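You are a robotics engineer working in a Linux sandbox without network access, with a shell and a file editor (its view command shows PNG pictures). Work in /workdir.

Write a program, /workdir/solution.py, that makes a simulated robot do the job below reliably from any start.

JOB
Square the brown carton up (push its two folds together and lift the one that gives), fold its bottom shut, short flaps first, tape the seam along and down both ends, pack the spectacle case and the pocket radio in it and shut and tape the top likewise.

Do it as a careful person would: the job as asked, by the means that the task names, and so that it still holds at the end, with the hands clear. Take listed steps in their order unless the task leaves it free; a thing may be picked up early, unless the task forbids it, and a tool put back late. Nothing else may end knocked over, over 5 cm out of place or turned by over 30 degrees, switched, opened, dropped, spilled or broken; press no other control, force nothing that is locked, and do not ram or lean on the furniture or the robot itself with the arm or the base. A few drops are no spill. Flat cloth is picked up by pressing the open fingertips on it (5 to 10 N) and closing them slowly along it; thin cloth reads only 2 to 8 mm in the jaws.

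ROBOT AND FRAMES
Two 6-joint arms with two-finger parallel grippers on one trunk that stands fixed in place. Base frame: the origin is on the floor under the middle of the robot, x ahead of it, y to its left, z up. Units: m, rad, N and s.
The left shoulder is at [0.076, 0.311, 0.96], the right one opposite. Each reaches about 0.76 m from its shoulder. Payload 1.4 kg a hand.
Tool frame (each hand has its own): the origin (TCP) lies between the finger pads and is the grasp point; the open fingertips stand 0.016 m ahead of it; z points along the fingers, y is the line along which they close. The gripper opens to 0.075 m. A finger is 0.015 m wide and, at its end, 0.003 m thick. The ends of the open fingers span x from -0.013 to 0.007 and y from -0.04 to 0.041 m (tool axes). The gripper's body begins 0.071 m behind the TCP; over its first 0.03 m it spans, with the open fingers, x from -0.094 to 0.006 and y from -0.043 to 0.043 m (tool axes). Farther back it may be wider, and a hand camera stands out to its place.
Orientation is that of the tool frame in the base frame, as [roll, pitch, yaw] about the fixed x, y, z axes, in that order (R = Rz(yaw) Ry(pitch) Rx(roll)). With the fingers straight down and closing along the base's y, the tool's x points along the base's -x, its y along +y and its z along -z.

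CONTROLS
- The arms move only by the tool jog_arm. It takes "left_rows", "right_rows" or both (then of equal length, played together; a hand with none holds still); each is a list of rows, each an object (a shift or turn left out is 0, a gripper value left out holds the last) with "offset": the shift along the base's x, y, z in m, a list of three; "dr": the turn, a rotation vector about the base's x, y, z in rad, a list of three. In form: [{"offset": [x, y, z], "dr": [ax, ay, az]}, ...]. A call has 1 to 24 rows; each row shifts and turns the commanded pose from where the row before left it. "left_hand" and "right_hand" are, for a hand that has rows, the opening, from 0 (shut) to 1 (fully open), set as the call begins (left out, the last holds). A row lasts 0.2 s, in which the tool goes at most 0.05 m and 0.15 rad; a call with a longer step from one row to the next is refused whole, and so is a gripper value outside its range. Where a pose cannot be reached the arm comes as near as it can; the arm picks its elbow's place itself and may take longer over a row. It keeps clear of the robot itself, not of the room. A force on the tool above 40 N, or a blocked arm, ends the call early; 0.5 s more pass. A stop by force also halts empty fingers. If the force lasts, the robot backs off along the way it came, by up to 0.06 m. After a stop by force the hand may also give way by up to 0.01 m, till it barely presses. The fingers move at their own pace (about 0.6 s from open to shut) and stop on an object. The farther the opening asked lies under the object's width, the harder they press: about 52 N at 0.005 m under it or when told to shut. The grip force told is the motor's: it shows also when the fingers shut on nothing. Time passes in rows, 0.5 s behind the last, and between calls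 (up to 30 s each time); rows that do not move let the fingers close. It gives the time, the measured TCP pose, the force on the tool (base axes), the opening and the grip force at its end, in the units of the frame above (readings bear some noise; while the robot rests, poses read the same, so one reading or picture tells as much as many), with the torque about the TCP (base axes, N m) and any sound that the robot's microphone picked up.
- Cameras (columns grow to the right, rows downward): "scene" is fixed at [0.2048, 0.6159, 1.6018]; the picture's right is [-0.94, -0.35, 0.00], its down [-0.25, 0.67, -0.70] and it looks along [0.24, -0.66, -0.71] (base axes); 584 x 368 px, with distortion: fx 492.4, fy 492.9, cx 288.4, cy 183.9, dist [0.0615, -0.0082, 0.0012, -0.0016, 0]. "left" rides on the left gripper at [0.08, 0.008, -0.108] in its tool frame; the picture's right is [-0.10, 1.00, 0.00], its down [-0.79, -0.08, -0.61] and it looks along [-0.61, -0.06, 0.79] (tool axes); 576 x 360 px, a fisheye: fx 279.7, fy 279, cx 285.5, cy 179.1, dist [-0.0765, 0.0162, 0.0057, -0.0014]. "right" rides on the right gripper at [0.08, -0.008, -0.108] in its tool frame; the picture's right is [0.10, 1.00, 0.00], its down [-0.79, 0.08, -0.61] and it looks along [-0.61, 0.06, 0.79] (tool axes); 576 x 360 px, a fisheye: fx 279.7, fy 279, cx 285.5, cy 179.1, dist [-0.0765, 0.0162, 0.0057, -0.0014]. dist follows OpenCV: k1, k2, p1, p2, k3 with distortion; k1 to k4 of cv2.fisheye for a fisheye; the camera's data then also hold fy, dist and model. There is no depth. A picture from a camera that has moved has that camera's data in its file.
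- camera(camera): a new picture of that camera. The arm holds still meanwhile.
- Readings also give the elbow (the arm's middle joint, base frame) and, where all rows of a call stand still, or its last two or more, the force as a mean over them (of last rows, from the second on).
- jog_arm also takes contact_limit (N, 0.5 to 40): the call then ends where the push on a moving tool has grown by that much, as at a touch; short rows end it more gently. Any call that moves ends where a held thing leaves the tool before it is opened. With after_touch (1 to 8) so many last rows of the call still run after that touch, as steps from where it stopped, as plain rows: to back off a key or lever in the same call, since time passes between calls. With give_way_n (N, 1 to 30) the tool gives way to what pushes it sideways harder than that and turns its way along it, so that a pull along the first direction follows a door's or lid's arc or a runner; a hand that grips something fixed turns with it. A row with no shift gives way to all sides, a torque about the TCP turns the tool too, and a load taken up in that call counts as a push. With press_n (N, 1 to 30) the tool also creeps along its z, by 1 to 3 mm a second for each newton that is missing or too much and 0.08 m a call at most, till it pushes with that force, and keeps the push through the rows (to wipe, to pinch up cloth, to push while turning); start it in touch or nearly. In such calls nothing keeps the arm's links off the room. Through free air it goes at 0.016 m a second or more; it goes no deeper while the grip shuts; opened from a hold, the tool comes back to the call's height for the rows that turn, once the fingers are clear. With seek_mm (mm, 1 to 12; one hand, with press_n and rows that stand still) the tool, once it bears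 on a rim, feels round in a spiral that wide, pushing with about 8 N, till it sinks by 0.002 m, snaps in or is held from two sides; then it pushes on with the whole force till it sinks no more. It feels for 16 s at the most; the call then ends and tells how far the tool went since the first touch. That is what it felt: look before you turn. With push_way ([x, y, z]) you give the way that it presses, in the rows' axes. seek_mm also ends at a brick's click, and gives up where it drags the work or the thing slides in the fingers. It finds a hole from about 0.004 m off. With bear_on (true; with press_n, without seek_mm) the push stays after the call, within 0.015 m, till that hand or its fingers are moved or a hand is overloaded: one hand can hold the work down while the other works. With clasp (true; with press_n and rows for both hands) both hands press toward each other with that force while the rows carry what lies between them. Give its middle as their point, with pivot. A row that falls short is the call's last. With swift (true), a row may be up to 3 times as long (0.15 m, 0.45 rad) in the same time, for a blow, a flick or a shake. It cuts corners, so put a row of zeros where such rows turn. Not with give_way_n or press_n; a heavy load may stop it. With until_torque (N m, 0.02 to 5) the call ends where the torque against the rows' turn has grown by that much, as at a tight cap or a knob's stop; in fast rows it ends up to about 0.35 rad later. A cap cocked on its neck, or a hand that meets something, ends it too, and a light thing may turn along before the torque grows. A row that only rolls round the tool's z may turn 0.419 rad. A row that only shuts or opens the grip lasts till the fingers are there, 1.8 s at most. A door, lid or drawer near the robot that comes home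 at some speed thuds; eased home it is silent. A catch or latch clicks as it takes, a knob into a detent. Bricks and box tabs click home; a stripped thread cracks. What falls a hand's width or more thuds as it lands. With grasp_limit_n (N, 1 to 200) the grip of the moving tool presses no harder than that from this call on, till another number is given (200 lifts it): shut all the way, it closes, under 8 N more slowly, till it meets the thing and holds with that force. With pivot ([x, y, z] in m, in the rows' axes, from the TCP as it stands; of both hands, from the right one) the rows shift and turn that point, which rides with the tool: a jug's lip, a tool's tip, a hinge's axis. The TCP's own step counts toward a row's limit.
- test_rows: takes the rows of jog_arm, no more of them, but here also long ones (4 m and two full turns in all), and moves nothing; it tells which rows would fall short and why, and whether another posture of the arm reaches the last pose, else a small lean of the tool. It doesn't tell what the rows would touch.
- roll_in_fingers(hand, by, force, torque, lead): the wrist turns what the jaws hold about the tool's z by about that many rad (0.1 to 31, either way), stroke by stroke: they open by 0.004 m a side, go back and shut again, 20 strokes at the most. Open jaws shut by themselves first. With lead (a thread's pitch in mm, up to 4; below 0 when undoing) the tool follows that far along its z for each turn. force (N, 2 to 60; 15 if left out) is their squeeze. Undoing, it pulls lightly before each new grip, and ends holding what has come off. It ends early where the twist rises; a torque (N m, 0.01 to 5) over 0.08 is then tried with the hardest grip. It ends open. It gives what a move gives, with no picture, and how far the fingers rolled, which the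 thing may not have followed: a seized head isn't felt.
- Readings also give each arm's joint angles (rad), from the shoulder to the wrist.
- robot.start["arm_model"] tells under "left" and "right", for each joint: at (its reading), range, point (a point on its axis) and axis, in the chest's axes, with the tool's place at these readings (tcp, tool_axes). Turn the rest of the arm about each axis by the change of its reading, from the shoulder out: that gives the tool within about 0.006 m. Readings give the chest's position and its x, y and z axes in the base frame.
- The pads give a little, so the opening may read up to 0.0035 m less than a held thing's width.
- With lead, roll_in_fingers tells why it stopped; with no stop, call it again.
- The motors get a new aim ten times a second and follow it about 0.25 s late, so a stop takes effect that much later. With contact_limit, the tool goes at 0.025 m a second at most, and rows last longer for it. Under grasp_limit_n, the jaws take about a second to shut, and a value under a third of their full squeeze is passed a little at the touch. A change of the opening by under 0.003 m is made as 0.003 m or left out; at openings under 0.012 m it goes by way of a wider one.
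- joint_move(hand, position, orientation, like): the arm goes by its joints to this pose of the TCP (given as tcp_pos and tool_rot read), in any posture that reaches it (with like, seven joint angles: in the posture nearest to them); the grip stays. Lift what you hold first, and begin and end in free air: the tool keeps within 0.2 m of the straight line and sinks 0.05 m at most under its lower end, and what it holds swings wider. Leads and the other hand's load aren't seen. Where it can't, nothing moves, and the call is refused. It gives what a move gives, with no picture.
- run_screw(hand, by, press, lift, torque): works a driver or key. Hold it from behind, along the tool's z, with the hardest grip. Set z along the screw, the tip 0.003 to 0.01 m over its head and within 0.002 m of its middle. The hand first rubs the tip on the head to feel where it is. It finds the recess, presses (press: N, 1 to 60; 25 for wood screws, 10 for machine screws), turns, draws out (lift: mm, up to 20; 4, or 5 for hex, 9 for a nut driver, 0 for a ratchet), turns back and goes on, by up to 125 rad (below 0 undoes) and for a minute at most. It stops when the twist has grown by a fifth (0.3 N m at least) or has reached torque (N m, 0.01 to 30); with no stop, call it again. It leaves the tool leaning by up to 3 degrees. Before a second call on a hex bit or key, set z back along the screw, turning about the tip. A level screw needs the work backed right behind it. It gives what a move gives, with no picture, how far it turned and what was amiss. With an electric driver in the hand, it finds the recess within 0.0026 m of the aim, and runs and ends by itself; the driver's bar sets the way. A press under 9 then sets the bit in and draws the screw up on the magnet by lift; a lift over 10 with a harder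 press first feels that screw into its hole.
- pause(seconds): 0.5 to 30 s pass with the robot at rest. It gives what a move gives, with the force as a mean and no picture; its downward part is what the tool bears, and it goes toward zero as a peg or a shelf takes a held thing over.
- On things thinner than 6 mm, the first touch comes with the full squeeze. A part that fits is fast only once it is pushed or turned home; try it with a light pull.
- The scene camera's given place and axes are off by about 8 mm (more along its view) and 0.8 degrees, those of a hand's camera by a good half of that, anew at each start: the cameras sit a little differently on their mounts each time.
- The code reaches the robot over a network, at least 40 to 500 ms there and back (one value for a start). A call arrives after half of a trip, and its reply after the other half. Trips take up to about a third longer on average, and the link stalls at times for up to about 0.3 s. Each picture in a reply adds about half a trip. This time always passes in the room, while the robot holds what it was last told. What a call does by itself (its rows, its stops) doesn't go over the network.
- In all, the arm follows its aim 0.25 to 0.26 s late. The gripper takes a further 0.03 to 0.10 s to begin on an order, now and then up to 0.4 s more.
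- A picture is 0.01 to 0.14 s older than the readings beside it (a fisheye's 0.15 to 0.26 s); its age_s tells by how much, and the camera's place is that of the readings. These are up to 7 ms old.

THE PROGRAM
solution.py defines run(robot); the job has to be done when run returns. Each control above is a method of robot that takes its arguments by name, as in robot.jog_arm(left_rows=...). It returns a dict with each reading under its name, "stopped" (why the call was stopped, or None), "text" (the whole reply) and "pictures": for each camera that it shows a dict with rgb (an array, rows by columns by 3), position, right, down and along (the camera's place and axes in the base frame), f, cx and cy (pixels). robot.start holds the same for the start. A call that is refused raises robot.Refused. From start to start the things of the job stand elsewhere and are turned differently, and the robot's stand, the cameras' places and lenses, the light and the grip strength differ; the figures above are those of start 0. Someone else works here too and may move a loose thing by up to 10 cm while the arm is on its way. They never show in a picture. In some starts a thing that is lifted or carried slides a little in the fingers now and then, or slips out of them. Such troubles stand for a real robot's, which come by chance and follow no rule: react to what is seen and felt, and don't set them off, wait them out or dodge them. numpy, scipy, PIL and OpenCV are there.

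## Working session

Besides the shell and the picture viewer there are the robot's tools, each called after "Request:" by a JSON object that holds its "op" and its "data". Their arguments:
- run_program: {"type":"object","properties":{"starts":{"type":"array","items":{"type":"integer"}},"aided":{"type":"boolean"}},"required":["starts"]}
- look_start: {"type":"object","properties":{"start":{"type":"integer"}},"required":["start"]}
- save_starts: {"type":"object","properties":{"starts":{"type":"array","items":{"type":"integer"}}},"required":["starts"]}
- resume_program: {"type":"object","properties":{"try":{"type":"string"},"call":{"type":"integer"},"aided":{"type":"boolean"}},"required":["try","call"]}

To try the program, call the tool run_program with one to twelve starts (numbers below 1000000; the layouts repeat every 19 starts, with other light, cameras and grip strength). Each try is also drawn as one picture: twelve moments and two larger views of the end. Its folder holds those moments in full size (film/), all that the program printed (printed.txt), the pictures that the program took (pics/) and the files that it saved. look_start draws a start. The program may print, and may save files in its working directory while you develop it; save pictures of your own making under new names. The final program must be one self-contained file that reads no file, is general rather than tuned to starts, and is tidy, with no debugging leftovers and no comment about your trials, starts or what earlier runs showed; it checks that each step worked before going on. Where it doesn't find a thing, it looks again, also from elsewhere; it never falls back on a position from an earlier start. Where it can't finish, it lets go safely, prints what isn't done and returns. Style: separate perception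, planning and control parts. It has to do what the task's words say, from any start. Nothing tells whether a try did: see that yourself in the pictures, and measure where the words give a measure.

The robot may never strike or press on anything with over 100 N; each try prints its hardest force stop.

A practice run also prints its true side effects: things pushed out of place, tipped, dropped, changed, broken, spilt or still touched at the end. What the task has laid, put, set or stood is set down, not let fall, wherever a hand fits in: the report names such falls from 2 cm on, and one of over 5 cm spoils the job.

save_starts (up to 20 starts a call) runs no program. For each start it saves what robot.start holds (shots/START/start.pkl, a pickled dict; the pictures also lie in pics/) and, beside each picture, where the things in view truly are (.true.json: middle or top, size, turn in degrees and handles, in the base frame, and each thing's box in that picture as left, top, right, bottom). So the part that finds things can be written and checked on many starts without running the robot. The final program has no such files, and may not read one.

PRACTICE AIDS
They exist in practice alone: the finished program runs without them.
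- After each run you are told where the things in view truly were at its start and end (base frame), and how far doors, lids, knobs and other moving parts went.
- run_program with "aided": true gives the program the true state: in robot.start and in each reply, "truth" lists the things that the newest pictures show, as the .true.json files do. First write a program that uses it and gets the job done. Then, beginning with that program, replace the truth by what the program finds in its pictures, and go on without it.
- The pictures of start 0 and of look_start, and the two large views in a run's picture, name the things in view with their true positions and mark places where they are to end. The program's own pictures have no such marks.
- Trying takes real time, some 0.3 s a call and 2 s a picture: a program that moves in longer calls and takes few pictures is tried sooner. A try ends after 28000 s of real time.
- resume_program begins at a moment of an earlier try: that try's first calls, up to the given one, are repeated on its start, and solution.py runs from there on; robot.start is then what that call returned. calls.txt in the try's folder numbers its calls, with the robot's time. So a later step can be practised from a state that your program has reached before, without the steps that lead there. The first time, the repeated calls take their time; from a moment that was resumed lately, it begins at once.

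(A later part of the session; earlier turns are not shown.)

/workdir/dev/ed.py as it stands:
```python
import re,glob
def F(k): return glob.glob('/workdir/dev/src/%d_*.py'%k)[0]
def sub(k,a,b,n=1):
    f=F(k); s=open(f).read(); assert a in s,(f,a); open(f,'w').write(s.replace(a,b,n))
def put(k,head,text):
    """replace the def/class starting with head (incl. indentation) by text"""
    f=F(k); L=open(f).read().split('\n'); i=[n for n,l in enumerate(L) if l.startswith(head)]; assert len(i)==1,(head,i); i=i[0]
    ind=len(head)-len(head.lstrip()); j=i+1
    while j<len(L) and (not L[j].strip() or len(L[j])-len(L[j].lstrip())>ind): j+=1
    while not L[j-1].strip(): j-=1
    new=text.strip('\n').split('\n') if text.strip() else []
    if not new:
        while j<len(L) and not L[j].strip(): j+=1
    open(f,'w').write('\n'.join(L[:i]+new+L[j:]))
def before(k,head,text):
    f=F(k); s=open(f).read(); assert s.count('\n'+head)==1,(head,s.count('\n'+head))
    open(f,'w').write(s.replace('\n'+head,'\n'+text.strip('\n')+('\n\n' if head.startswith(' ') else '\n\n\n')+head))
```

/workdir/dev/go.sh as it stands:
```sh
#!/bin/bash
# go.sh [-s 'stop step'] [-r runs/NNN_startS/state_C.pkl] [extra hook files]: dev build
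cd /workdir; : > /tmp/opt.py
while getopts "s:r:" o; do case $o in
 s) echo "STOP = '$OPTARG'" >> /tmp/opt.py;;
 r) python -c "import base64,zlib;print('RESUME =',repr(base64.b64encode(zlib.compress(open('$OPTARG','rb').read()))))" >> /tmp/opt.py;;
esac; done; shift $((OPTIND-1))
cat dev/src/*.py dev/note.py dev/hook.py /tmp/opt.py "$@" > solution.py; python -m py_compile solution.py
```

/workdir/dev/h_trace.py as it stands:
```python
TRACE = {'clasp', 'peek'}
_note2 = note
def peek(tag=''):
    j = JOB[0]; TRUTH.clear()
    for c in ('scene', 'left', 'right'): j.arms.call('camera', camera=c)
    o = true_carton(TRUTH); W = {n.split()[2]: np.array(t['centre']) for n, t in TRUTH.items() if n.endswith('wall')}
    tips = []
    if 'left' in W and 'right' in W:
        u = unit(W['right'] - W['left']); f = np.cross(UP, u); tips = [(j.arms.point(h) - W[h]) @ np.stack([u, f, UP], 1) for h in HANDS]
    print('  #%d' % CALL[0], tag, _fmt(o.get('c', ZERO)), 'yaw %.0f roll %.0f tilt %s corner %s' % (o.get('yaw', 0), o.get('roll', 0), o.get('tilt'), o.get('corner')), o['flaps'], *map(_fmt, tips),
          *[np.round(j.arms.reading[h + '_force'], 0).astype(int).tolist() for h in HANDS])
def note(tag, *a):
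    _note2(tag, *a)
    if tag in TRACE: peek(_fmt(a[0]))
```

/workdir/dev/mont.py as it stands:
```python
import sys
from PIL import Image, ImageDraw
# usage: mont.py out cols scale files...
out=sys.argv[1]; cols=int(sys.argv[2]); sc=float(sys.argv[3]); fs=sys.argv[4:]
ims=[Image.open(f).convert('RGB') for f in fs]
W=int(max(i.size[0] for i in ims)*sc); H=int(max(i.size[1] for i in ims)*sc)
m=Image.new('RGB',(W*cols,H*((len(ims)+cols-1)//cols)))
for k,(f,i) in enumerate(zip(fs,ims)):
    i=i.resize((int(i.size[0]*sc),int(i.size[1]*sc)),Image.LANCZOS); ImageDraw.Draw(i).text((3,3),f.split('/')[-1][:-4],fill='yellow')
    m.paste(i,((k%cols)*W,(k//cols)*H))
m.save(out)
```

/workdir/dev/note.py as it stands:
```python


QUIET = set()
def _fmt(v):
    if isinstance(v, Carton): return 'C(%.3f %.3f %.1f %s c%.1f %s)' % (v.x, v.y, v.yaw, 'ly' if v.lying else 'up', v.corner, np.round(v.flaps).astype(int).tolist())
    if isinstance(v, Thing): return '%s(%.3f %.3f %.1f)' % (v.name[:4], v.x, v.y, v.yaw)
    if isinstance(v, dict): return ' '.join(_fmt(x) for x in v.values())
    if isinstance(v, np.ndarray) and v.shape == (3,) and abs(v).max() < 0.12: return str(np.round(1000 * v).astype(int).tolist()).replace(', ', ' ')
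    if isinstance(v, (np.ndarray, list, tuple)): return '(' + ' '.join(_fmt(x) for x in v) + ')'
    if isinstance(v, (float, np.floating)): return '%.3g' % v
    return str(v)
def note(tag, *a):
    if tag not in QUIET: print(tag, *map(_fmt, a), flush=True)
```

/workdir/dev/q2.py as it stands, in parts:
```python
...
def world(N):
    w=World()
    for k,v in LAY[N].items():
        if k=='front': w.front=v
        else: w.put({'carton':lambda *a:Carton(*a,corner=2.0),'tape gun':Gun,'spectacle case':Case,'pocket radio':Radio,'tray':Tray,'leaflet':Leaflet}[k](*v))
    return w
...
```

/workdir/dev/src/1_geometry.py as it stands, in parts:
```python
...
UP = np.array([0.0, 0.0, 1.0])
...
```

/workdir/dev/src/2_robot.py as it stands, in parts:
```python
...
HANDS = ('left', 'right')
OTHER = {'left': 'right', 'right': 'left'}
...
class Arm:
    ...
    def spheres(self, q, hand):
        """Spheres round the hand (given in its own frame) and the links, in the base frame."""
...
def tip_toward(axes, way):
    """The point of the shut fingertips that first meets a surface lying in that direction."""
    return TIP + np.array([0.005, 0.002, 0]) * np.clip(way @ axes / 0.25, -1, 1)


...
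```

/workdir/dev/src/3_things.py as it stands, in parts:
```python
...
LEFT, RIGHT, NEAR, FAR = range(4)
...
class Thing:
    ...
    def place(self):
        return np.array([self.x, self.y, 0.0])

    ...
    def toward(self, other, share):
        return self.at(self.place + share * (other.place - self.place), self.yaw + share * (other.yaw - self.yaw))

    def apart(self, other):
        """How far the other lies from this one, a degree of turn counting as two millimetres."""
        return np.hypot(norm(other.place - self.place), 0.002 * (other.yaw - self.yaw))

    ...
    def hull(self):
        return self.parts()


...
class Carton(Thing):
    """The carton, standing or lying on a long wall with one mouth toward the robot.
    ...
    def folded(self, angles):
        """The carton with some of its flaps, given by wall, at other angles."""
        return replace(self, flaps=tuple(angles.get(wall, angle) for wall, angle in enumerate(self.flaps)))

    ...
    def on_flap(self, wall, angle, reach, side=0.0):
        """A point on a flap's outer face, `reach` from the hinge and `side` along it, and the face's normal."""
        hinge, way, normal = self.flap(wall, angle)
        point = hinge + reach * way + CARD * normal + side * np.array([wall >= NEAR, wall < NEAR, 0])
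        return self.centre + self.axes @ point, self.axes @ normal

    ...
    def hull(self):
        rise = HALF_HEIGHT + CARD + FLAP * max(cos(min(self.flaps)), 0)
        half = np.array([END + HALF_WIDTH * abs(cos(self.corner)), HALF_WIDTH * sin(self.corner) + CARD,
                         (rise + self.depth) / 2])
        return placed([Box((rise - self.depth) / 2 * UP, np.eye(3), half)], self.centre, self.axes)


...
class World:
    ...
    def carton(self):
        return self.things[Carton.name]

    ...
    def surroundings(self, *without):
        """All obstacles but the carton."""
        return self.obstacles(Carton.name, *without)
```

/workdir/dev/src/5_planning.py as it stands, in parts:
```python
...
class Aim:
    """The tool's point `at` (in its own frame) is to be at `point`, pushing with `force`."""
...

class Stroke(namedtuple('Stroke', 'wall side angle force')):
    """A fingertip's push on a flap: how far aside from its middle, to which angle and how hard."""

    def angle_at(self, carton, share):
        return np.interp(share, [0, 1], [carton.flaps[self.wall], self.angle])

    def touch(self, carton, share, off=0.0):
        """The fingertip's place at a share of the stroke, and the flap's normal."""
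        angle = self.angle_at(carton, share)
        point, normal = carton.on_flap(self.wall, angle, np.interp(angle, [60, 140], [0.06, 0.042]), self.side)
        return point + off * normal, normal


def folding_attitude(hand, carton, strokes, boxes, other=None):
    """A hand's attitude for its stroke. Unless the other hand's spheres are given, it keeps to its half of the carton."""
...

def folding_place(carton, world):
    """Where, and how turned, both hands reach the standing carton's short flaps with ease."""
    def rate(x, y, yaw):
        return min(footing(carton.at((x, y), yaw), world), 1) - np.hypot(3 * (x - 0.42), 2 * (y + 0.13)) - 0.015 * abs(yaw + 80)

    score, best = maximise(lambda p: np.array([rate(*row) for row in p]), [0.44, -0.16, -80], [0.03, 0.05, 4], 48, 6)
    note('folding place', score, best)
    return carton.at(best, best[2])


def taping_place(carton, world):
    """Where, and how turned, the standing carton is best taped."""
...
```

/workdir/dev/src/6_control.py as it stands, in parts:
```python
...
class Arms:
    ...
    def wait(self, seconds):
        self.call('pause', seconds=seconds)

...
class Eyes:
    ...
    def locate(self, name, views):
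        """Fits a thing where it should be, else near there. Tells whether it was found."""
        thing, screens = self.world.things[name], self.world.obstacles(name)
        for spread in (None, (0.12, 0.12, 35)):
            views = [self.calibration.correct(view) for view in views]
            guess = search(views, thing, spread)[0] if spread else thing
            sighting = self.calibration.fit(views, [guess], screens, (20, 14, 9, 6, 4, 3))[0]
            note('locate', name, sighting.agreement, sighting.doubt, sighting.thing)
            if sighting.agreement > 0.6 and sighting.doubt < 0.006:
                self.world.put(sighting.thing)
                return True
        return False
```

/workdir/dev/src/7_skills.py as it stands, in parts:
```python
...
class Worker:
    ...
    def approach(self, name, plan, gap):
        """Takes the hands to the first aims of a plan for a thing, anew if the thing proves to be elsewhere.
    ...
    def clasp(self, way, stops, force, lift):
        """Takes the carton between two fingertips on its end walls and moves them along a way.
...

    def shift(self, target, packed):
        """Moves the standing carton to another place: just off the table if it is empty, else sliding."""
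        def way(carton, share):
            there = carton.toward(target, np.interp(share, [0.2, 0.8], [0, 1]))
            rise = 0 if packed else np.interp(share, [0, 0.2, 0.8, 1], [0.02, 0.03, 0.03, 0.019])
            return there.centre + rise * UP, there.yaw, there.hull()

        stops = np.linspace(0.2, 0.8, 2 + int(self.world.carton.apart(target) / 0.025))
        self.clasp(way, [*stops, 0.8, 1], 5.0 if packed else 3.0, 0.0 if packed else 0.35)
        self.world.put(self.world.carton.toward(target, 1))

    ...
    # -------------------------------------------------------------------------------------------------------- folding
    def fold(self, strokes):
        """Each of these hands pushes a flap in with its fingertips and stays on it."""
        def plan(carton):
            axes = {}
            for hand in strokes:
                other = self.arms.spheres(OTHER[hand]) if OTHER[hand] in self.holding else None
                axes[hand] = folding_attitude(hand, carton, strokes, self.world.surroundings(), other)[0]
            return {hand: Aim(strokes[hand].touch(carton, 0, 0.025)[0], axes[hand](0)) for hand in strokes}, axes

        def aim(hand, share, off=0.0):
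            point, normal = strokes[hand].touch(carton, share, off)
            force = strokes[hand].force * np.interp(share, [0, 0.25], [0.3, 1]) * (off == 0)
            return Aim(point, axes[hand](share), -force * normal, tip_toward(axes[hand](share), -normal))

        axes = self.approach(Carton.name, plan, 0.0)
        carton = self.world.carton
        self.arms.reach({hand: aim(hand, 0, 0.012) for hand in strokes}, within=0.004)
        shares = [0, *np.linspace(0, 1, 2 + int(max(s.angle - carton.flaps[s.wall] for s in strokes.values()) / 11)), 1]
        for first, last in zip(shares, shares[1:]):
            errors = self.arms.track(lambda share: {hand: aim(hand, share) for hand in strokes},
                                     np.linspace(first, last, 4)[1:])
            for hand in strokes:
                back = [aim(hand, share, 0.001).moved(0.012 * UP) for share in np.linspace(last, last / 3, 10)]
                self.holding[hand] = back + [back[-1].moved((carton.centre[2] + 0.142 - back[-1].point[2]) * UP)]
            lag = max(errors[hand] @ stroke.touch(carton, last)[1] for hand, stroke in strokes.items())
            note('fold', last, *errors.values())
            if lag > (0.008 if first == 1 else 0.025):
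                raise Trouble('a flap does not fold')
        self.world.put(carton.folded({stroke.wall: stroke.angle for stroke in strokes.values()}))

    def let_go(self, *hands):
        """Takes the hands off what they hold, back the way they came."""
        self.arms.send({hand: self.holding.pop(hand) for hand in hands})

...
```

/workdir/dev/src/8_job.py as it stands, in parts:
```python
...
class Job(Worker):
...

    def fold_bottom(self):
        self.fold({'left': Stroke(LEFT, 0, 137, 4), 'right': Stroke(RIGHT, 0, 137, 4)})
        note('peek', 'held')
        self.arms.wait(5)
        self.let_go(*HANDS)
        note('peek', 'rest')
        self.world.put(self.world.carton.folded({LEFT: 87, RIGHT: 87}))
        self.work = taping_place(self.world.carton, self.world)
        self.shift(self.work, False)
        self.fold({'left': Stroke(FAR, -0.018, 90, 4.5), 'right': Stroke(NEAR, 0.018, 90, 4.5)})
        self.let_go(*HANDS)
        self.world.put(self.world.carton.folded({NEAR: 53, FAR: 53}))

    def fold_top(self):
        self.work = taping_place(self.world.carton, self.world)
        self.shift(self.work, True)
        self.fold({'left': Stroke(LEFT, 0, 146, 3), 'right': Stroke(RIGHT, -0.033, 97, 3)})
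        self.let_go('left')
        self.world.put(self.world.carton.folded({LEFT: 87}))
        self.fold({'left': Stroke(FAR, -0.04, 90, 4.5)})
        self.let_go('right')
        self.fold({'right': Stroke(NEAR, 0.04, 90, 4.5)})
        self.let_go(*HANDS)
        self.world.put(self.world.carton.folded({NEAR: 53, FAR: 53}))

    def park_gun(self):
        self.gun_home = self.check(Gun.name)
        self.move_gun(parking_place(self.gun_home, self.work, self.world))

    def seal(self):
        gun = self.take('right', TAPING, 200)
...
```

```bash
cd /workdir/dev && python - <<'E'
from ed import *
put(5,'class Stroke','''
class Stroke(namedtuple('Stroke', 'wall side angle')):
    """A fingertip's push on a flap: how far aside from its middle, and to which angle."""

    def angle_at(self, carton, share):
        return np.interp(share, [0, 1], [carton.flaps[self.wall], self.angle])

    def touch(self, carton, share, off=0.0):
        """The fingertip's place at a share of the stroke, and the flap's normal."""
        angle = self.angle_at(carton, share)
        point, normal = carton.on_flap(self.wall, angle, np.interp(angle, [60, 140], [0.06, 0.042]), self.side)
        return point + off * normal, normal

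    def force(self, carton, share):
        bend = self.angle_at(carton, share) - carton.flaps[self.wall]
        return np.interp(bend, [0, 25, 100, 150], [1, 3, 3.5, 6.5]) * (1 if self.wall < NEAR else 1.4)
''')
sub(7,'''    def fold(self, strokes):
        """Each of these hands pushes a flap in with its fingertips and stays on it."""
        def plan(carton):
            axes = {}
            for hand in strokes:
                other = self.arms.spheres(OTHER[hand]) if OTHER[hand] in self.holding else None
                axes[hand] = folding_attitude(hand, carton, strokes, self.world.surroundings(), other)[0]
            return {hand: Aim(strokes[hand].touch(carton, 0, 0.025)[0], axes[hand](0)) for hand in strokes}, axes

        def aim(hand, share, off=0.0):
            point, normal = strokes[hand].touch(carton, share, off)
            force = strokes[hand].force * np.interp(share, [0, 0.25], [0.3, 1]) * (off == 0)
            return Aim(point, axes[hand](share), -force * normal, tip_toward(axes[hand](share), -normal))

        axes = self.approach(Carton.name, plan, 0.0)
''','''    def fold(self, *choices):
        """Of several choices of strokes for the hands, makes the easiest; the fingertips stay on the flaps."""
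        def plan(carton):
            others = {OTHER[hand]: self.arms.spheres(hand) for hand in self.holding}
            strokes, axes = easiest_strokes(carton, choices, self.world.surroundings(), others)
            return {hand: Aim(strokes[hand].touch(carton, 0, 0.025)[0], axes[hand](0)) for hand in strokes}, (strokes, axes)

        def aim(hand, share, off=0.0):
            point, normal = strokes[hand].touch(carton, share, off)
            force = strokes[hand].force(carton, share) * (off == 0)
            return Aim(point, axes[hand](share), -force * normal, tip_toward(axes[hand](share), -normal))

        strokes, axes = self.approach(Carton.name, plan, 0.0)
''')
sub(7,"note('fold', last, *errors.values())","note('fold', last, lag * 1000, *errors.values(), *(self.arms.reading[hand + '_force'] for hand in strokes))")
sub(7,"if lag > (0.008 if first == 1 else 0.025):","if lag > (0.011 if first == 1 else 0.022):")
before(5,'def folding_place','''
def easiest_strokes(carton, choices, boxes, others):
    """The first choice of strokes that is easy enough, else the easiest; and the hands' attitudes for it."""
    best = (-np.inf,)
    for strokes in choices:
        found = {hand: folding_attitude(hand, carton, strokes, boxes, others.get(hand)) for hand in strokes}
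        score = min(score for _, score in found.values())
        note('strokes', list(strokes.values()), [score for _, score in found.values()])
        if score > best[0]:
            best = score, strokes, {hand: axes for hand, (axes, _) in found.items()}
        if score > 0.7:
            break
    return best[1:]
''')
put(7,'    def shift','''
    def shift(self, target):
        """Slides the standing carton to another place."""
        def way(carton, share):
            there = carton.toward(target, share)
            return there.centre - (0.0 if carton.shut else 0.015) * UP, there.yaw, there.hull()

        stops = np.linspace(0, 1, 2 + int(self.world.carton.apart(target) / 0.025))
        self.clasp(way, [*stops[1:], 1], 5.0 if self.world.carton.shut else 4.0, 0.0)
        self.world.put(self.world.carton.toward(target, 1))
''')
put(8,'    def fold_bottom','''
    def fold_bottom(self):
        self.fold(*({'left': Stroke(LEFT, side, 152), 'right': Stroke(RIGHT, side, 152)} for side in (-0.04, 0)))
        note('peek', 'held')
        self.let_go(*HANDS)
        self.world.put(self.world.carton.folded({LEFT: 90, RIGHT: 90}))
        self.work = taping_place(self.world.carton, self.world)
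        self.shift(self.work)
        self.fold({'left': Stroke(FAR, -0.018, 90), 'right': Stroke(NEAR, 0.018, 90)})
        note('peek', 'held')
        self.let_go(*HANDS)
        self.world.put(self.world.carton.folded({NEAR: 53, FAR: 53}))
''')
put(8,'    def fold_top','''
    def fold_top(self):
        self.shift(folding_place(self.world.carton, self.world))
        self.fold(*({'left': Stroke(LEFT, side, 152), 'right': Stroke(RIGHT, -0.033, 97)} for side in (-0.04, 0)))
        note('peek', 'held')
        self.let_go('left')
        self.world.put(self.world.carton.folded({LEFT: 90}))
        self.fold({'left': Stroke(FAR, -0.04, 90)})
        note('peek', 'held')
        self.let_go('right')
        self.fold({'right': Stroke(NEAR, 0.04, 90)})
        note('peek', 'held')
        self.let_go(*HANDS)
        self.world.put(self.world.carton.folded({NEAR: 53, FAR: 53}))
        self.work = taping_place(self.world.carton, self.world)
        self.shift(self.work)
''')
E
cd ..; sed -i "s/^TRACE = .*/TRACE = {'peek'}/" dev/h_trace.py;  dev/go.sh -s 'turning the carton' -r runs/056_start0/state_113.pkl dev/h_trace.py && echo ok
```

```text
ok
```

Request:
{"op": "resume_program", "data": {"try": "056_start0", "call": 113, "aided": true}}

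```text
start 0: the program ran to its end; ended at 239 s after 88 calls; force stops 0; side effects: none; picture: runs/058_start0/film.png
truly, at the start (base frame, m): brown carton middle [0.52, -0.091, 0.737], turned -121.0 degrees; spectacle case middle [0.456, 0.22, 0.757], turned 0.0 degrees; brown carton inside top [0.486, -0.071, 0.813], turned -121.0 degrees; pocket radio middle [0.538, 0.217, 0.77], turned 86.0 degrees; brown carton right wall middle [0.425, -0.25, 0.739], turned to 2.0 degrees (shut 90.0, open 0.0); brown carton right bottom flap middle [0.357, -0.209, 0.739], turned to -0.0 degrees (shut 90.0, open 0.0); red tape gun middle [0.497, -0.593, 0.764], turned -3.0 degrees; brown carton back wall middle [0.443, -0.22, 0.746], turned to 178.0 degrees (shut 90.0, open 0.0); brown carton back bottom flap middle [0.371, -0.177, 0.746], turned to 0.0 degrees (shut 90.0, open 0.0); brown carton back top flap middle [0.515, -0.263, 0.746], turned to 0.0 degrees (shut 90.0, open 0.0); lost property tray middle [0.496, 0.218, 0.742], turned -2.0 degrees
truly, at the end (base frame, m): brown carton middle [0.455, -0.153, 0.856], turned -28.0 degrees; spectacle case middle [0.456, 0.22, 0.757], turned 0.0 degrees; brown carton inside top [0.491, -0.085, 0.896], turned -28.0 degrees; pocket radio middle [0.538, 0.217, 0.77], turned 86.0 degrees; brown carton back bottom flap middle [0.52, -0.044, 0.93], turned to 43.7 degrees (shut 90.0, open 0.0); brown carton front bottom flap middle [0.46, -0.144, 0.939], turned to 16.3 degrees (shut 90.0, open 0.0); brown carton left bottom flap middle [0.428, -0.053, 0.9], turned to 87.6 degrees (shut 90.0, open 0.0); brown carton right bottom flap middle [0.56, -0.12, 0.899], turned to 88.5 degrees (shut 90.0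, open 0.0); brown carton back wall middle [0.533, -0.02, 0.856], turned to 92.4 degrees (shut 90.0, open 0.0); brown carton left wall middle [0.395, -0.034, 0.856], turned to 87.6 degrees (shut 90.0, open 0.0); brown carton back top flap middle [0.532, -0.021, 0.773], turned to 1.6 degrees (shut 90.0, open 0.0); brown carton front top flap middle [0.455, -0.154, 0.773], turned to -1.0 degrees (shut 90.0, open 0.0); brown carton left top flap middle [0.396, -0.034, 0.777], turned to 1.3 degrees (shut 90.0, open 0.0); brown carton right top flap middle [0.592, -0.139, 0.777], turned to -0.0 degrees (shut 90.0, open 0.0); red tape gun middle [0.497, -0.593, 0.764], turned -3.0 degrees; lost property tray middle [0.496, 0.218, 0.742], turned -2.0 degrees
truly, parts that move: brown carton right wall turns from 90 (shut) to 0 (open) degrees: 2 at the start, 2 to 90.2 on the way, 87.6 at the end; brown carton right bottom flap turns from 90 (shut) to 0 (open) degrees: -0 at the start, -0 to 153.9 on the way, 88.5 at the end; brown carton back wall turns from 90 (shut) to 0 (open) degrees: 178 at the start, 89.8 to 178 on the way, 92.4 at the end; brown carton back bottom flap turns from 90 (shut) to 0 (open) degrees: 0 at the start, -2.1 to 80.4 on the way, 43.7 at the end; brown carton back top flap turns from 90 (shut) to 0 (open) degrees: 0 at the start, 0 to 11.4 on the way, 1.6 at the end; brown carton left bottom flap turns from 90 (shut) to 0 (open) degrees: 0 at the start, 0 to 143.7 on the way, 87.6 at the end; brown carton front bottom flap turns from 90 (shut) to 0 (open) degrees: -0 at the start, -1.9 to 37.1 on the way, 16.3 at the end; brown carton left wall turns from 90 (shut) to 0 (open) degrees: 87.2 at the start, 85.9 to 90.2 on the way, 87.6 at the end
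#113 folding the bottom shut
strokes ((0 -0.04 152) (1 -0.04 152)) (0.801 0.86)
  #119 look ok 0.86/4.6 C(0.417 -0.134 -80.1 up c87.0 [-4, 0, -2, 0]) ERR -5 -2 z0.856 y-1.0 t90 c=87 b:0/-0/-0/-0 t:1/-0/1/0
peek held
  #140 held (0.423 -0.132 0.856) yaw -78 roll 0 tilt 90 corner 86.7 b:144/154/-2/-2 t:1/-0/1/1 [22 -47 9] [-22 -45 7] [-1, -1, 2] [0, 3, 1]
taping place 0.987 (0.447 -0.14 -47.4)
  #148 look ok 0.85/4.5 C(0.419 -0.139 -80.1 up c87.5 [91, 91, -2, -1]) ERR -7 -6 z0.856 y-0.6 t90 c=87 b:81/86/-2/-2 t:1/-0/1/1
strokes ((3 -0.018 90) (2 0.018 90)) (1.18 0.945)
  #166 look ok 0.83/4.6 C(0.452 -0.135 -47.4 up c87.0 [87, 94, -1, -4]) ERR -8 -3 z0.856 y-0.6 t90 c=87 b:81/86/-2/-2 t:1/-0/1/1
peek held
  #181 held (0.492 -0.085 0.856) yaw -28 roll 0 tilt 90 corner 89.0 b:89/89/16/80 t:1/-0/-2/3 [92 -39 47] [-119 -87 48] [0, -2, 3] [0, 0, 0]
#182 laying the tape gun ready
  #186 look NO 0.73/7.3 0.73/7.8 tape(0.416 -0.610 -4.1) 
  #191 look NO 0.83/6.3 0.83/6.3 tape(0.416 -0.610 -4.1) ERR -5 -3 z0.764 y-1.1 t0 
  #196 look NO 0.82/6.2 0.82/6.2 tape(0.416 -0.610 -4.1) ERR -5 -3 z0.764 y-1.1 t0 
  #201 look NO 0.84/6.5 0.84/6.6 tape(0.416 -0.610 -4.1) ERR -5 -3 z0.764 y-1.1 t0 
#201 FAIL Trouble('the tape gun is not to be seen as it should be') ['park_gun:1951', 'check:1563', 'inspect:1558']
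end #201 t=238 cpu=8
```

```bash
cd /workdir && grep -v "^clasp" runs/058_start0/detail.txt | tail -36
```

```text
attitude left 0.801
attitude right 0.86
fold 0 -2.11 [-1 -2 1] [-1 3 2] (-1.7 1.3 -0.9) (2.1 -0.4 0.2)
fold 0.0667 1.55 [0 2 0] [0 -1 -1] (-5.5 4.9 -1.6) (1.3 -1.3 0.1)
fold 0.133 4.08 [0 4 0] [0 -4 0] (-4.3 5.4 -0.4) (2.2 -3.2 3)
fold 0.2 4.02 [1 2 0] [0 -5 0] (-4.7 6 0.5) (-2.5 -4.6 0.5)
fold 0.267 1.76 [2 1 -1] [1 -2 0] (-1.8 4.5 1.6) (0.9 -4.3 2.1)
fold 0.333 1.36 [1 2 0] [0 -2 0] (4.4 1.1 4.4) (-1.5 -3.6 3.1)
fold 0.4 1.91 [1 3 -1] [0 -2 1] (-3.1 5.7 1.6) (1.6 -2.4 5.3)
fold 0.467 1.09 [1 3 0] [-1 -1 1] (-5 6.7 2.8) (-0.7 -3.7 4.2)
fold 0.533 -0.329 [0 1 -1] [-3 1 0] (0.6 2.3 3.1) (-2.7 -3 3.6)
fold 0.6 -0.501 [0 -1 -3] [-2 2 -1] (3.9 -0.4 4) (-0.2 -1.4 4.7)
fold 0.667 -0.71 [0 -3 -1] [-2 3 -1] (0.3 0.7 3.2) (1.3 0 4.5)
fold 0.733 1.41 [0 -5 0] [-2 3 -2] (3.6 -2.3 4.3) (-1.7 -0.5 3.3)
fold 0.8 0.204 [0 -2 -5] [-1 4 -2] (6.7 -6.7 3.2) (-1.8 0.8 2.4)
fold 0.867 -0.653 [-6 5 -5] [0 3 -3] (-3.9 1.8 0.8) (-0.6 4.7 2)
fold 0.933 -3.46 [-5 4 0] [4 -4 0] (2.3 -6 2.2) (-3.7 3.2 -0.1)
fold 1 -2.23 [-4 3 2] [3 -5 0] (0.4 -2.8 1.2) (-1.6 3.6 1)
fold 1 -2.57 [-4 3 2] [3 -5 0] (-0.9 -1.3 1.7) (-0.5 3.1 0.6)
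attitude left 1.32
attitude right 1.09
attitude left 1.18
attitude right 0.945
fold 0 -0.136 [-5 -3 -6] [0 1 1] (2.2 -0.5 -0.9) (-1 -1 -0.1)
fold 0.111 4.55 [4 3 -2] [-1 -2 -1] (2.2 1.7 0.8) (-4.8 -0.3 -0.4)
fold 0.222 9.23 [9 6 -2] [-2 -3 -3] (5.9 3.3 0.9) (-5 -3.4 0.4)
fold 0.333 8.56 [8 6 0] [-3 -2 0] (7.5 3.7 2.8) (-6.5 -5.6 2.6)
fold 0.444 18.3 [16 11 5] [-6 -5 2] (7.2 6.2 3.3) (-8.9 -6.3 5.6)
fold 0.556 18.6 [16 10 9] [-7 -3 1] (4.8 5.5 3.5) (-6.2 -5.2 3.3)
fold 0.667 0.499 [-33 -20 -7] [8 11 8] (2.5 -0.4 4.8) (-0.6 -4.6 5.4)
fold 0.778 -1.35 [-18 -8 -6] [7 4 1] (1.8 -0.4 3.2) (-2.7 -1.7 5.5)
fold 0.889 -7.38 [-7 0 -7] [1 -7 -21] (0.4 -1.6 4.2) (-1.3 -0.7 0.1)
fold 1 -3.86 [-2 2 -4] [-2 -3 -11] (0.1 -1.6 3.8) (-1 1.3 1.4)
fold 1 -4.02 [-2 2 -4] [-2 -1 -7] (-0.2 -1.7 3.3) (0.2 0.3 0.1)
STEP laying the tape gun ready
#182 t=226 laying the tape gun ready
```

```bash
cd /workdir/dev; python - <<'E'
from ed import *
sub(6,"sighting.doubt < 0.006","sighting.doubt < 0.009")
sub(5,"[1, 3, 3.5, 6.5]","[1, 3, 3.5, 5]")
sub(8,'''Stroke(LEFT, side, 152), 'right': Stroke(RIGHT, side, 152)} for side in (-0.04, 0)))
''','''Stroke(LEFT, side, 154), 'right': Stroke(RIGHT, side, 154)} for side in (-0.04, 0)))
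        self.arms.wait(8)
''')
sub(8,'''Stroke(RIGHT, -0.033, 97)} for side in (-0.04, 0)))
''','''Stroke(RIGHT, -0.033, 97)} for side in (-0.04, 0)))
        self.arms.wait(8)
''')
E
cd ..; dev/go.sh -s 'turning the carton' -r runs/056_start0/state_113.pkl dev/h_trace.py && echo ok
```

```text
ok
```

Request:
{"op": "resume_program", "data": {"try": "056_start0", "call": 113, "aided": true}}

```text
start 0: the program ran to its end; ended at 380 s after 162 calls; force stops 0; side effects: none; picture: runs/059_start0/film.png
truly, at the start (base frame, m): brown carton middle [0.52, -0.091, 0.737], turned -121.0 degrees; spectacle case middle [0.456, 0.22, 0.757], turned 0.0 degrees; brown carton inside top [0.486, -0.071, 0.813], turned -121.0 degrees; pocket radio middle [0.538, 0.217, 0.77], turned 86.0 degrees; brown carton right wall middle [0.425, -0.25, 0.739], turned to 2.0 degrees (shut 90.0, open 0.0); brown carton right bottom flap middle [0.357, -0.209, 0.739], turned to -0.0 degrees (shut 90.0, open 0.0); red tape gun middle [0.497, -0.593, 0.764], turned -3.0 degrees; brown carton back wall middle [0.443, -0.22, 0.746], turned to 178.0 degrees (shut 90.0, open 0.0); brown carton back bottom flap middle [0.371, -0.177, 0.746], turned to 0.0 degrees (shut 90.0, open 0.0); brown carton back top flap middle [0.515, -0.263, 0.746], turned to 0.0 degrees (shut 90.0, open 0.0); lost property tray middle [0.496, 0.218, 0.742], turned -2.0 degrees
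truly, at the end (base frame, m): brown carton middle [0.426, -0.209, 0.856], turned -33.0 degrees; spectacle case middle [0.456, 0.22, 0.757], turned 0.0 degrees; brown carton inside top [0.468, -0.145, 0.896], turned -33.0 degrees; pocket radio middle [0.538, 0.217, 0.77], turned 86.0 degrees; brown carton back bottom flap middle [0.493, -0.115, 0.902], turned to 90.2 degrees (shut 90.0, open 0.0); brown carton left bottom flap middle [0.408, -0.107, 0.898], turned to 89.9 degrees (shut 90.0, open 0.0); brown carton back wall middle [0.514, -0.083, 0.856], turned to 91.8 degrees (shut 90.0, open 0.0); brown carton front bottom flap middle [0.447, -0.177, 0.902], turned to 90.3 degrees (shut 90.0, open 0.0); red tape gun middle [0.48, -0.559, 0.764], turned 32.0 degrees; brown carton left wall middle [0.376, -0.085, 0.856], turned to 88.2 degrees (shut 90.0, open 0.0); brown carton back top flap middle [0.514, -0.083, 0.773], turned to 0.2 degrees (shut 90.0, open 0.0); brown carton left top flap middle [0.377, -0.086, 0.777], turned to 1.3 degrees (shut 90.0, open 0.0); lost property tray middle [0.496, 0.218, 0.742], turned -2.0 degrees; carton leaflet middle [0.827, -0.213, 0.868], turned -90.0 degrees
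truly, parts that move: brown carton right wall turns from 90 (shut) to 0 (open) degrees: 2 at the start, 2 to 90.2 on the way, 88.2 at the end; brown carton right bottom flap turns from 90 (shut) to 0 (open) degrees: -0 at the start, -0 to 152.6 on the way, 92.2 at the end; brown carton back wall turns from 90 (shut) to 0 (open) degrees: 178 at the start, 89.8 to 178 on the way, 91.8 at the end; brown carton back bottom flap turns from 90 (shut) to 0 (open) degrees: 0 at the start, -1.4 to 90.2 on the way, 90.2 at the end; brown carton back top flap turns from 90 (shut) to 0 (open) degrees: 0 at the start, -0.7 to 1 on the way, 0.2 at the end; brown carton left bottom flap turns from 90 (shut) to 0 (open) degrees: 0 at the start, 0 to 147.8 on the way, 89.9 at the end; brown carton front bottom flap turns from 90 (shut) to 0 (open) degrees: -0 at the start, -1.3 to 90.3 on the way, 90.3 at the end; brown carton left wall turns from 90 (shut) to 0 (open) degrees: 87.2 at the start, 86.6 to 90.2 on the way, 88.2 at the end
#113 folding the bottom shut
strokes ((0 -0.04 154) (1 -0.04 154)) (0.759 0.835)
  #119 look ok 0.88/4.6 C(0.417 -0.134 -80.0 up c86.8 [-4, -2, -2, 0]) ERR -5 -3 z0.856 y-0.9 t90 c=87 b:0/-0/-0/-0 t:1/-0/1/0
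peek held
  #141 held (0.422 -0.134 0.856) yaw -79 roll 0 tilt 90 corner 86.6 b:148/153/-1/-1 t:1/-0/2/0 [20 -45 6] [-24 -43 6] [-1, -1, 0] [0, 4, 2]
taping place 0.987 (0.447 -0.14 -47.4)
  #149 look ok 0.89/4.5 C(0.417 -0.140 -80.3 up c87.8 [90, 91, -1, -2]) ERR -7 -5 z0.856 y-0.6 t90 c=87 b:96/97/-1/-1 t:1/-0/1/0
strokes ((3 -0.018 90) (2 0.018 90)) (1.19 0.987)
  #165 look ok 0.85/4.7 C(0.445 -0.144 -46.5 up c87.6 [96, 92, -2, -3]) ERR -6 -4 z0.856 y-0.6 t90 c=87 b:94/94/-1/-1 t:1/-0/1/0
peek held
  #181 held (0.453 -0.141 0.856) yaw -39 roll 0 tilt 90 corner 90.2 b:90/92/88/88 t:1/-0/3/-1 [2, 0, 6] [-1, 0, 4]
#182 laying the tape gun ready
  #186 look ok 0.67/7.4 tape(0.413 -0.613 -4.5) 
parking place 0.926 (0.413 -0.614 32)
  #191 look ok 0.77/5.9 tape(0.412 -0.615 -3.8) ERR -9 -8 z0.764 y-0.8 t0 
gap 0.0219
#203 taping the bottom
  #209 look ok 0.81/5.7 tape(0.409 -0.620 31.6) ERR -14 -8 z0.764 y-1.4 t0 
gap 0.0219
  #222 look ok 0.87/5.0 C(0.447 -0.139 -39.0 up c89.2 [96, 93, 47, 45]) ERR -7 -4 z0.856 y-0.7 t90 c=88 b:89/92/47/47 t:1/-0/1/1
pressing [-2 1 -1]
  #233 heard rip
  #235 heard rip
  #237 heard rip
  #238 heard rip
  #243 heard rip, rip
  #244 heard rip
  #245 heard rip
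  #246 heard rip
  #247 heard rip
  #248 heard rip
  #251 heard rip
  #252 heard rip
  #254 heard rip
  #256 heard rip
  #257 heard rip
  #260 heard snap
  #275 look ok 0.92/5.5 C(0.463 -0.151 -34.1 up c89.2 [90, 90, 90, 90]) ERR -6 -5 z0.856 y-0.9 t90 c=88 b:90/92/90/90 t:1/-/1/0
#275 turning the carton over
end #275 t=380 cpu=10
```

```bash
cd /workdir && grep -v "^clasp" runs/059_start0/detail.txt | tail -52 | sed 's/ \(rip\)[rip, ]*/ r/'; ls runs/059_start0/pics | tail -8
```

```text
attitude right 1.08
attitude left 1.19
attitude right 0.987
fold 0 0.258 [-4 -2 2] [-1 0 2] (3 0 -1) (-0.3 -0.8 -0.2)
fold 0.111 4.35 [4 3 0] [-1 -1 -2] (4.1 1.3 0.5) (-3.1 -0.7 -0.4)
fold 0.222 8.49 [8 5 -1] [-1 -2 -3] (8.6 2.6 1.7) (-4.3 -5.1 2.6)
fold 0.333 7.23 [7 4 1] [-1 0 1] (5.5 4.1 2.5) (-7.1 -3.2 1.4)
fold 0.444 4 [5 1 1] [-2 0 1] (9.4 2.1 2.4) (-3 -3.8 3.2)
fold 0.556 1.31 [2 1 -2] [-2 1 1] (1.3 3.3 2.7) (-4 -3.6 3.8)
fold 0.667 0.729 [1 0 -2] [-4 2 0] (6.8 0.4 2.9) (-4 -2.5 3.8)
fold 0.778 0.311 [0 0 -1] [-5 3 0] (4 2.3 2.9) (-4.6 -2.6 4.3)
fold 0.889 2.03 [-2 0 -1] [-5 3 2] (1.7 2.2 3.7) (-5 -1.6 4.8)
fold 1 0.628 [-2 -1 1] [6 1 0] (2.6 1.1 3.9) (-1.7 -0.2 6.6)
fold 1 0.379 [-2 -1 0] [6 -1 0] (2.1 -0.4 5.5) (-1.3 0.1 4.5)
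STEP laying the tape gun ready
#182 t=233 laying the tape gun ready
STEP taping the bottom
#203 t=261 taping the bottom
roll (0.17 -0.02 80) [5 2 10] [0 0 0] 
roll (0.155 -0.045 80) [0 0 -6] [0 0 0] 
roll (0.145 -0.045 80) [3 0 3] [0 0 0] 
roll (0.135 -0.045 80) [0 0 0] [0 0 0] 
roll (0.125 -0.045 80 -2) [-3 1 0] [-3 0 0] 
roll (0.125 -0.045 80 -3.5) [-2 -1 1] [-5 0 0] r
roll (0.125 -0.045 80 -4.5) [-2 -1 1] [-7 0 0] r
roll (0.125 -0.035 80 -4.5 1) [0 2 -1] [-7 0 0] r
roll (0.125 -0.022 80 -4.5 1) [1 2 0] [-6 0 0] r
roll (0.125 -0.01 80 -4.5 1) [0 -1 3] [-7 0 0] r
roll (0.1 0.012 74 -1 -4) [-7 1 1] [-7 0 1] r
roll (0.085 0.012 72 -1 -6) [-1 -1 -1] [-7 0 0] r
roll (0.07 0.012 72 -1 -6) [3 0 0] [-7 0 0] r
steadying 1.01 (0.00236 0.0423 -48 51.4 49.1)
roll (0.05 0.012 62 -1 -7) [-4 0 0] [-7 0 0] r
roll (0.03 0.012 52 -1 -7) [0 0 -1] [-7 0 0] r
roll (0.005 0.012 45 -1 -7) [-2 1 0] [-7 0 0] r
roll (-0.02 0.012 40 -1 -7) [-2 0 -1] [-7 0 -1] r
roll (-0.045 0.012 37 -1 -7) [-1 -1 -1] [-7 0 -2] r
roll (-0.07 0.012 35 -1 -7) [2 -1 0] [-7 0 -2] r
roll (-0.09 0.012 33 -1 -5) [4 -1 1] [-7 0 -1] r
roll (-0.105 0.012 31 -1 -5) [0 0 0] [-7 0 -1] r
roll (-0.127 -0.008 28 1 -1) [0 1 -3] [-7 0 -1] r
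roll (-0.125 -0.01 28 3 -1) [-1 0 -1] [-7 0 -1] r
roll (-0.125 -0.02 28 4.5 -1) [9 -9 5] [1 0 -1] r
roll (-0.125 -0.033 28 4.5 -1) [11 -5 4] [9 0 -1] r
roll (-0.125 -0.045 28 4.5 -1) [4 4 -1] [12 0 -1] r
roll (-0.125 -0.045 36 3.5 -1) [1 3 -6] [13 0 -1] r
roll (-0.125 -0.045 44 3.5 -1) [1 -3 -2] [15 0 -1] r
roll (-0.125 -0.045 52 3.5 -1) [1 -1 0] [15 0 -1] rsnap
roll (-0.125 -0.045 56 3.5 -1) [-1 0 1] [15 0 -1] rsnap
roll (-0.16 0.05 56) [5 3 7] [15 0 -1] rsnap
STEP turning the carton over
#275 t=380 turning the carton over
256_scene.json
256_scene.png
311_left.json
311_left.png
312_right.json
312_right.png
313_scene.json
313_scene.png
```

View /workdir/runs/059_start0/film.png

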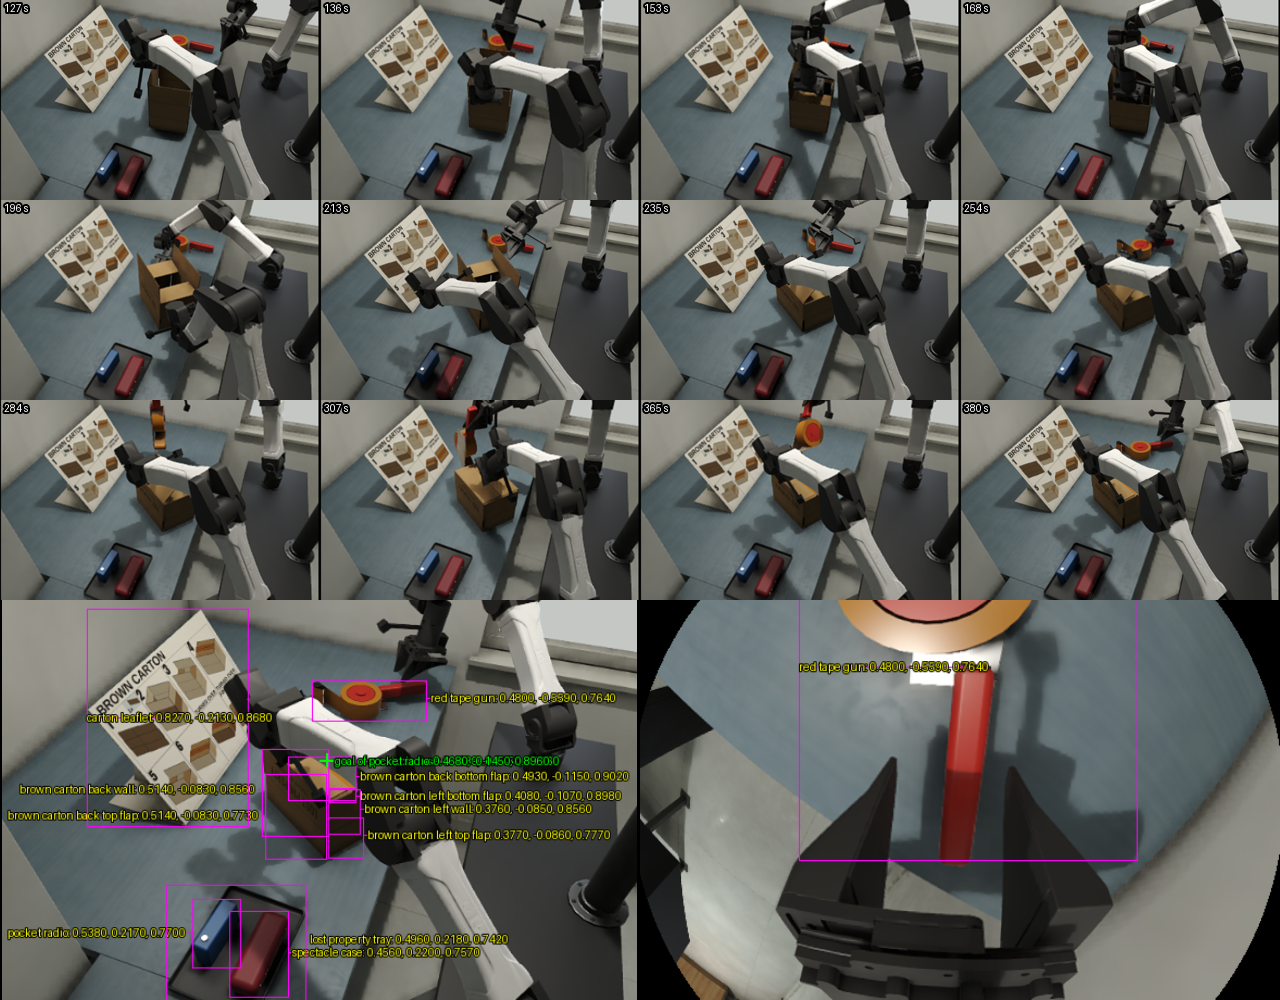

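```bash
cd /workdir && python dev/mont.py /tmp/m.png 2 1 runs/059_start0/pics/311_left.png runs/059_start0/pics/313_scene.png runs/059_start0/pics/254_left.png runs/059_start0/pics/255_right.png; dev/go.sh -s 'packing the spec' -r runs/059_start0/state_275.pkl dev/h_trace.py; sed -i "s/^TRACE = .*/TRACE = {'peek', 'clasp'}/" solution.py
```

```text
(no output)
```

View /tmp/m.png

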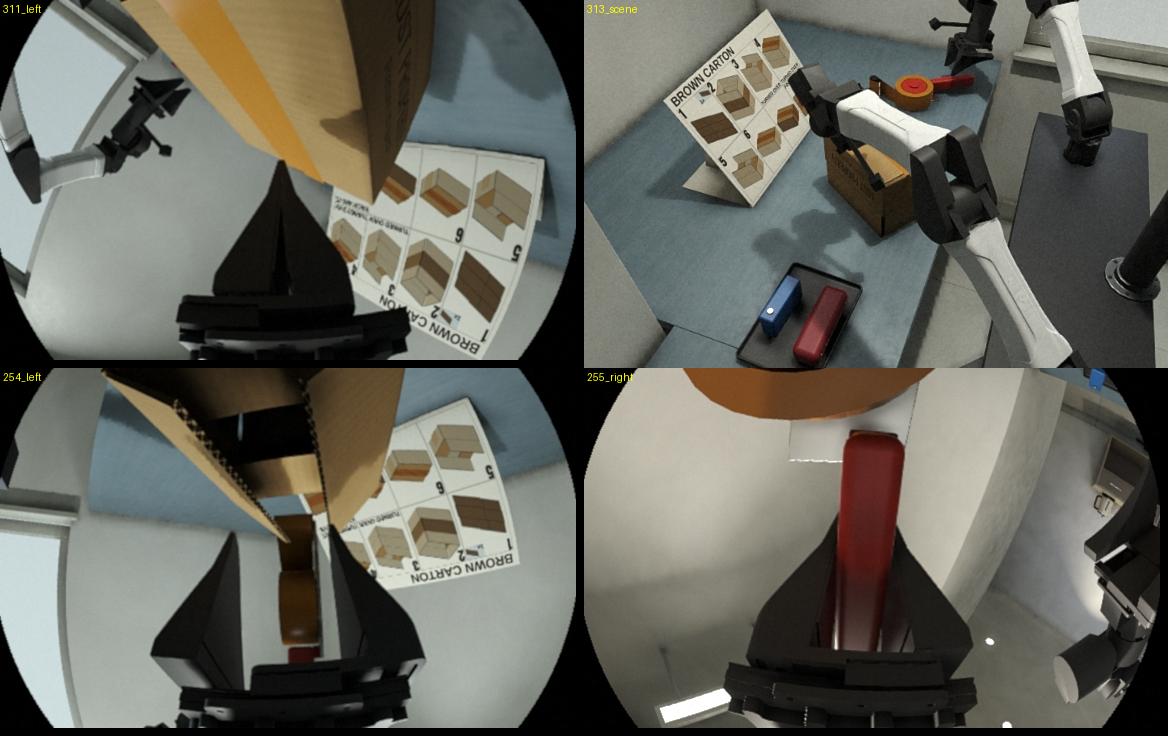

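Request:
{"op": "resume_program", "data": {"try": "059_start0", "call": 275, "aided": true}}

```text
start 0: the program ran to its end; ended at 409 s after 45 calls; force stops 0; side effects: none; picture: runs/060_start0/film.png
truly, at the start (base frame, m): brown carton middle [0.52, -0.091, 0.737], turned -121.0 degrees; spectacle case middle [0.456, 0.22, 0.757], turned 0.0 degrees; brown carton inside top [0.486, -0.071, 0.813], turned -121.0 degrees; pocket radio middle [0.538, 0.217, 0.77], turned 86.0 degrees; brown carton right wall middle [0.425, -0.25, 0.739], turned to 2.0 degrees (shut 90.0, open 0.0); brown carton right bottom flap middle [0.357, -0.209, 0.739], turned to -0.0 degrees (shut 90.0, open 0.0); red tape gun middle [0.497, -0.593, 0.764], turned -3.0 degrees; brown carton back wall middle [0.443, -0.22, 0.746], turned to 178.0 degrees (shut 90.0, open 0.0); brown carton back bottom flap middle [0.371, -0.177, 0.746], turned to 0.0 degrees (shut 90.0, open 0.0); brown carton back top flap middle [0.515, -0.263, 0.746], turned to 0.0 degrees (shut 90.0, open 0.0); lost property tray middle [0.496, 0.218, 0.742], turned -2.0 degrees
truly, at the end (base frame, m): brown carton middle [0.48, -0.138, 0.89], turned -67.0 degrees; spectacle case middle [0.456, 0.22, 0.757], turned 0.0 degrees; pocket radio middle [0.538, 0.217, 0.77], turned 86.0 degrees; brown carton right top flap middle [0.451, -0.275, 0.814], turned to -0.0 degrees (shut 90.0, open 0.0); brown carton front top flap middle [0.403, -0.172, 0.89], turned to 1.1 degrees (shut 90.0, open 0.0); brown carton right wall middle [0.525, -0.243, 0.814], turned to 88.2 degrees (shut 90.0, open 0.0); brown carton left top flap middle [0.363, -0.07, 0.813], turned to 1.2 degrees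 (shut 90.0, open 0.0); brown carton left wall middle [0.436, -0.038, 0.813], turned to 88.2 degrees (shut 90.0, open 0.0); brown carton left bottom flap middle [0.49, -0.056, 0.815], turned to 89.9 degrees (shut 90.0, open 0.0); brown carton front bottom flap middle [0.521, -0.12, 0.852], turned to 90.2 degrees (shut 90.0, open 0.0); brown carton back bottom flap middle [0.523, -0.124, 0.775], turned to 90.2 degrees (shut 90.0, open 0.0); brown carton back top flap middle [0.404, -0.176, 0.738], turned to 1.2 degrees (shut 90.0, open 0.0); brown carton back wall middle [0.481, -0.142, 0.737], turned to 91.8 degrees (shut 90.0, open 0.0); red tape gun middle [0.486, -0.56, 0.764], turned 33.0 degrees; lost property tray middle [0.496, 0.218, 0.742], turned -2.0 degrees; carton leaflet middle [0.827, -0.213, 0.868], turned -90.0 degrees
truly, parts that move: brown carton right wall turns from 90 (shut) to 0 (open) degrees: 2 at the start, 2 to 90.2 on the way, 88.2 at the end; brown carton right bottom flap turns from 90 (shut) to 0 (open) degrees: -0 at the start, -0 to 152.6 on the way, 90 at the end; brown carton back wall turns from 90 (shut) to 0 (open) degrees: 178 at the start, 89.8 to 178 on the way, 91.8 at the end; brown carton back bottom flap turns from 90 (shut) to 0 (open) degrees: 0 at the start, -1.4 to 90.2 on the way, 90.2 at the end; brown carton back top flap turns from 90 (shut) to 0 (open) degrees: 0 at the start, -0.7 to 1.2 on the way, 1.2 at the end; brown carton left bottom flap turns from 90 (shut) to 0 (open) degrees: 0 at the start, 0 to 147.8 on the way, 89.9 at the end; brown carton front bottom flap turns from 90 (shut) to 0 (open) degrees: -0 at the start, -1.3 to 90.3 on the way, 90.2 at the end; brown carton left wall turns from 90 (shut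) to 0 (open) degrees: 87.2 at the start, 86.6 to 90.2 on the way, 88.2 at the end
#275 turning the carton over
  #281 look ok 0.97/4.6 C(0.462 -0.150 -33.6 up c88.5 [90, 90, 84, 89]) ERR -7 -4 z0.856 y-0.4 t90 c=88 b:90/92/90/90 t:1/-0/1/0
  #288 0 (0.471 -0.15 0.857) yaw -31 roll 1 tilt 90 corner 88.2 b:90/92/90/90 t:1/-0/1/0 [-12 -44 -12] [-6 -47 -23] [-6, 5, 2] [4, -2, 0]
  #292 0 (0.471 -0.153 0.856) yaw -32 roll 0 tilt 90 corner 88.2 b:90/92/90/90 t:1/-0/1/0 [-12 -46 -14] [-6 -46 -22] [-6, 4, 2] [7, -4, 0]
  #296 0.1 (0.468 -0.15 0.862) yaw -32 roll 3 tilt 90 corner 88.2 b:90/92/90/90 t:1/-0/1/0 [-12 -45 -14] [-6 -47 -22] [-5, 2, -2] [7, -4, 0]
  #300 0.2 (0.47 -0.144 0.869) yaw -38 roll 4 tilt 94 corner 88.2 b:90/92/90/90 t:1/-0/1/0 [-10 -47 -12] [-5 -49 -19] [-4, 2, -2] [6, -3, -2]
  #304 0.3 (0.475 -0.148 0.875) yaw -45 roll 1 tilt 107 corner 88.2 b:90/92/90/90 t:1/-0/1/0 [-9 -50 -3] [-3 -51 -11] [-5, 3, -3] [6, -5, -1]
  #308 0.4 (0.476 -0.148 0.88) yaw -51 roll 1 tilt 119 corner 88.2 b:90/92/90/90 t:1/-0/1/0 [-8 -53 5] [-2 -51 -3] [-4, 4, -1] [5, -5, -1]
  #312 0.5 (0.468 -0.153 0.864) yaw -58 roll 1 tilt 161 corner 88.2 b:90/90/90/90 t:1/-0/1/0 [-6 -45 29] [0 -38 22] [0, 2, 0] [8, -7, -2]
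  #316 0.6 (0.481 -0.14 0.813) yaw -67 roll 0 tilt 180 corner 88.2 b:90/90/90/90 t:1/-0/1/1 [13 -64 108] [-3 -53 87] [1, 0, -2] [3, -3, -2]
  #320 0.7 (0.481 -0.14 0.813) yaw -67 roll 0 tilt 180 corner 88.2 b:90/-/90/90 t:1/-0/1/1 [28 -58 113] [-21 -65 88] [-1, 1, 0] [2, 1, 0]
#320 FAIL Trouble('the carton is not between the fingertips') ['turn_over:1967', 'tip_over:1758', 'clasp:1729']
end #320 t=408 cpu=2
```

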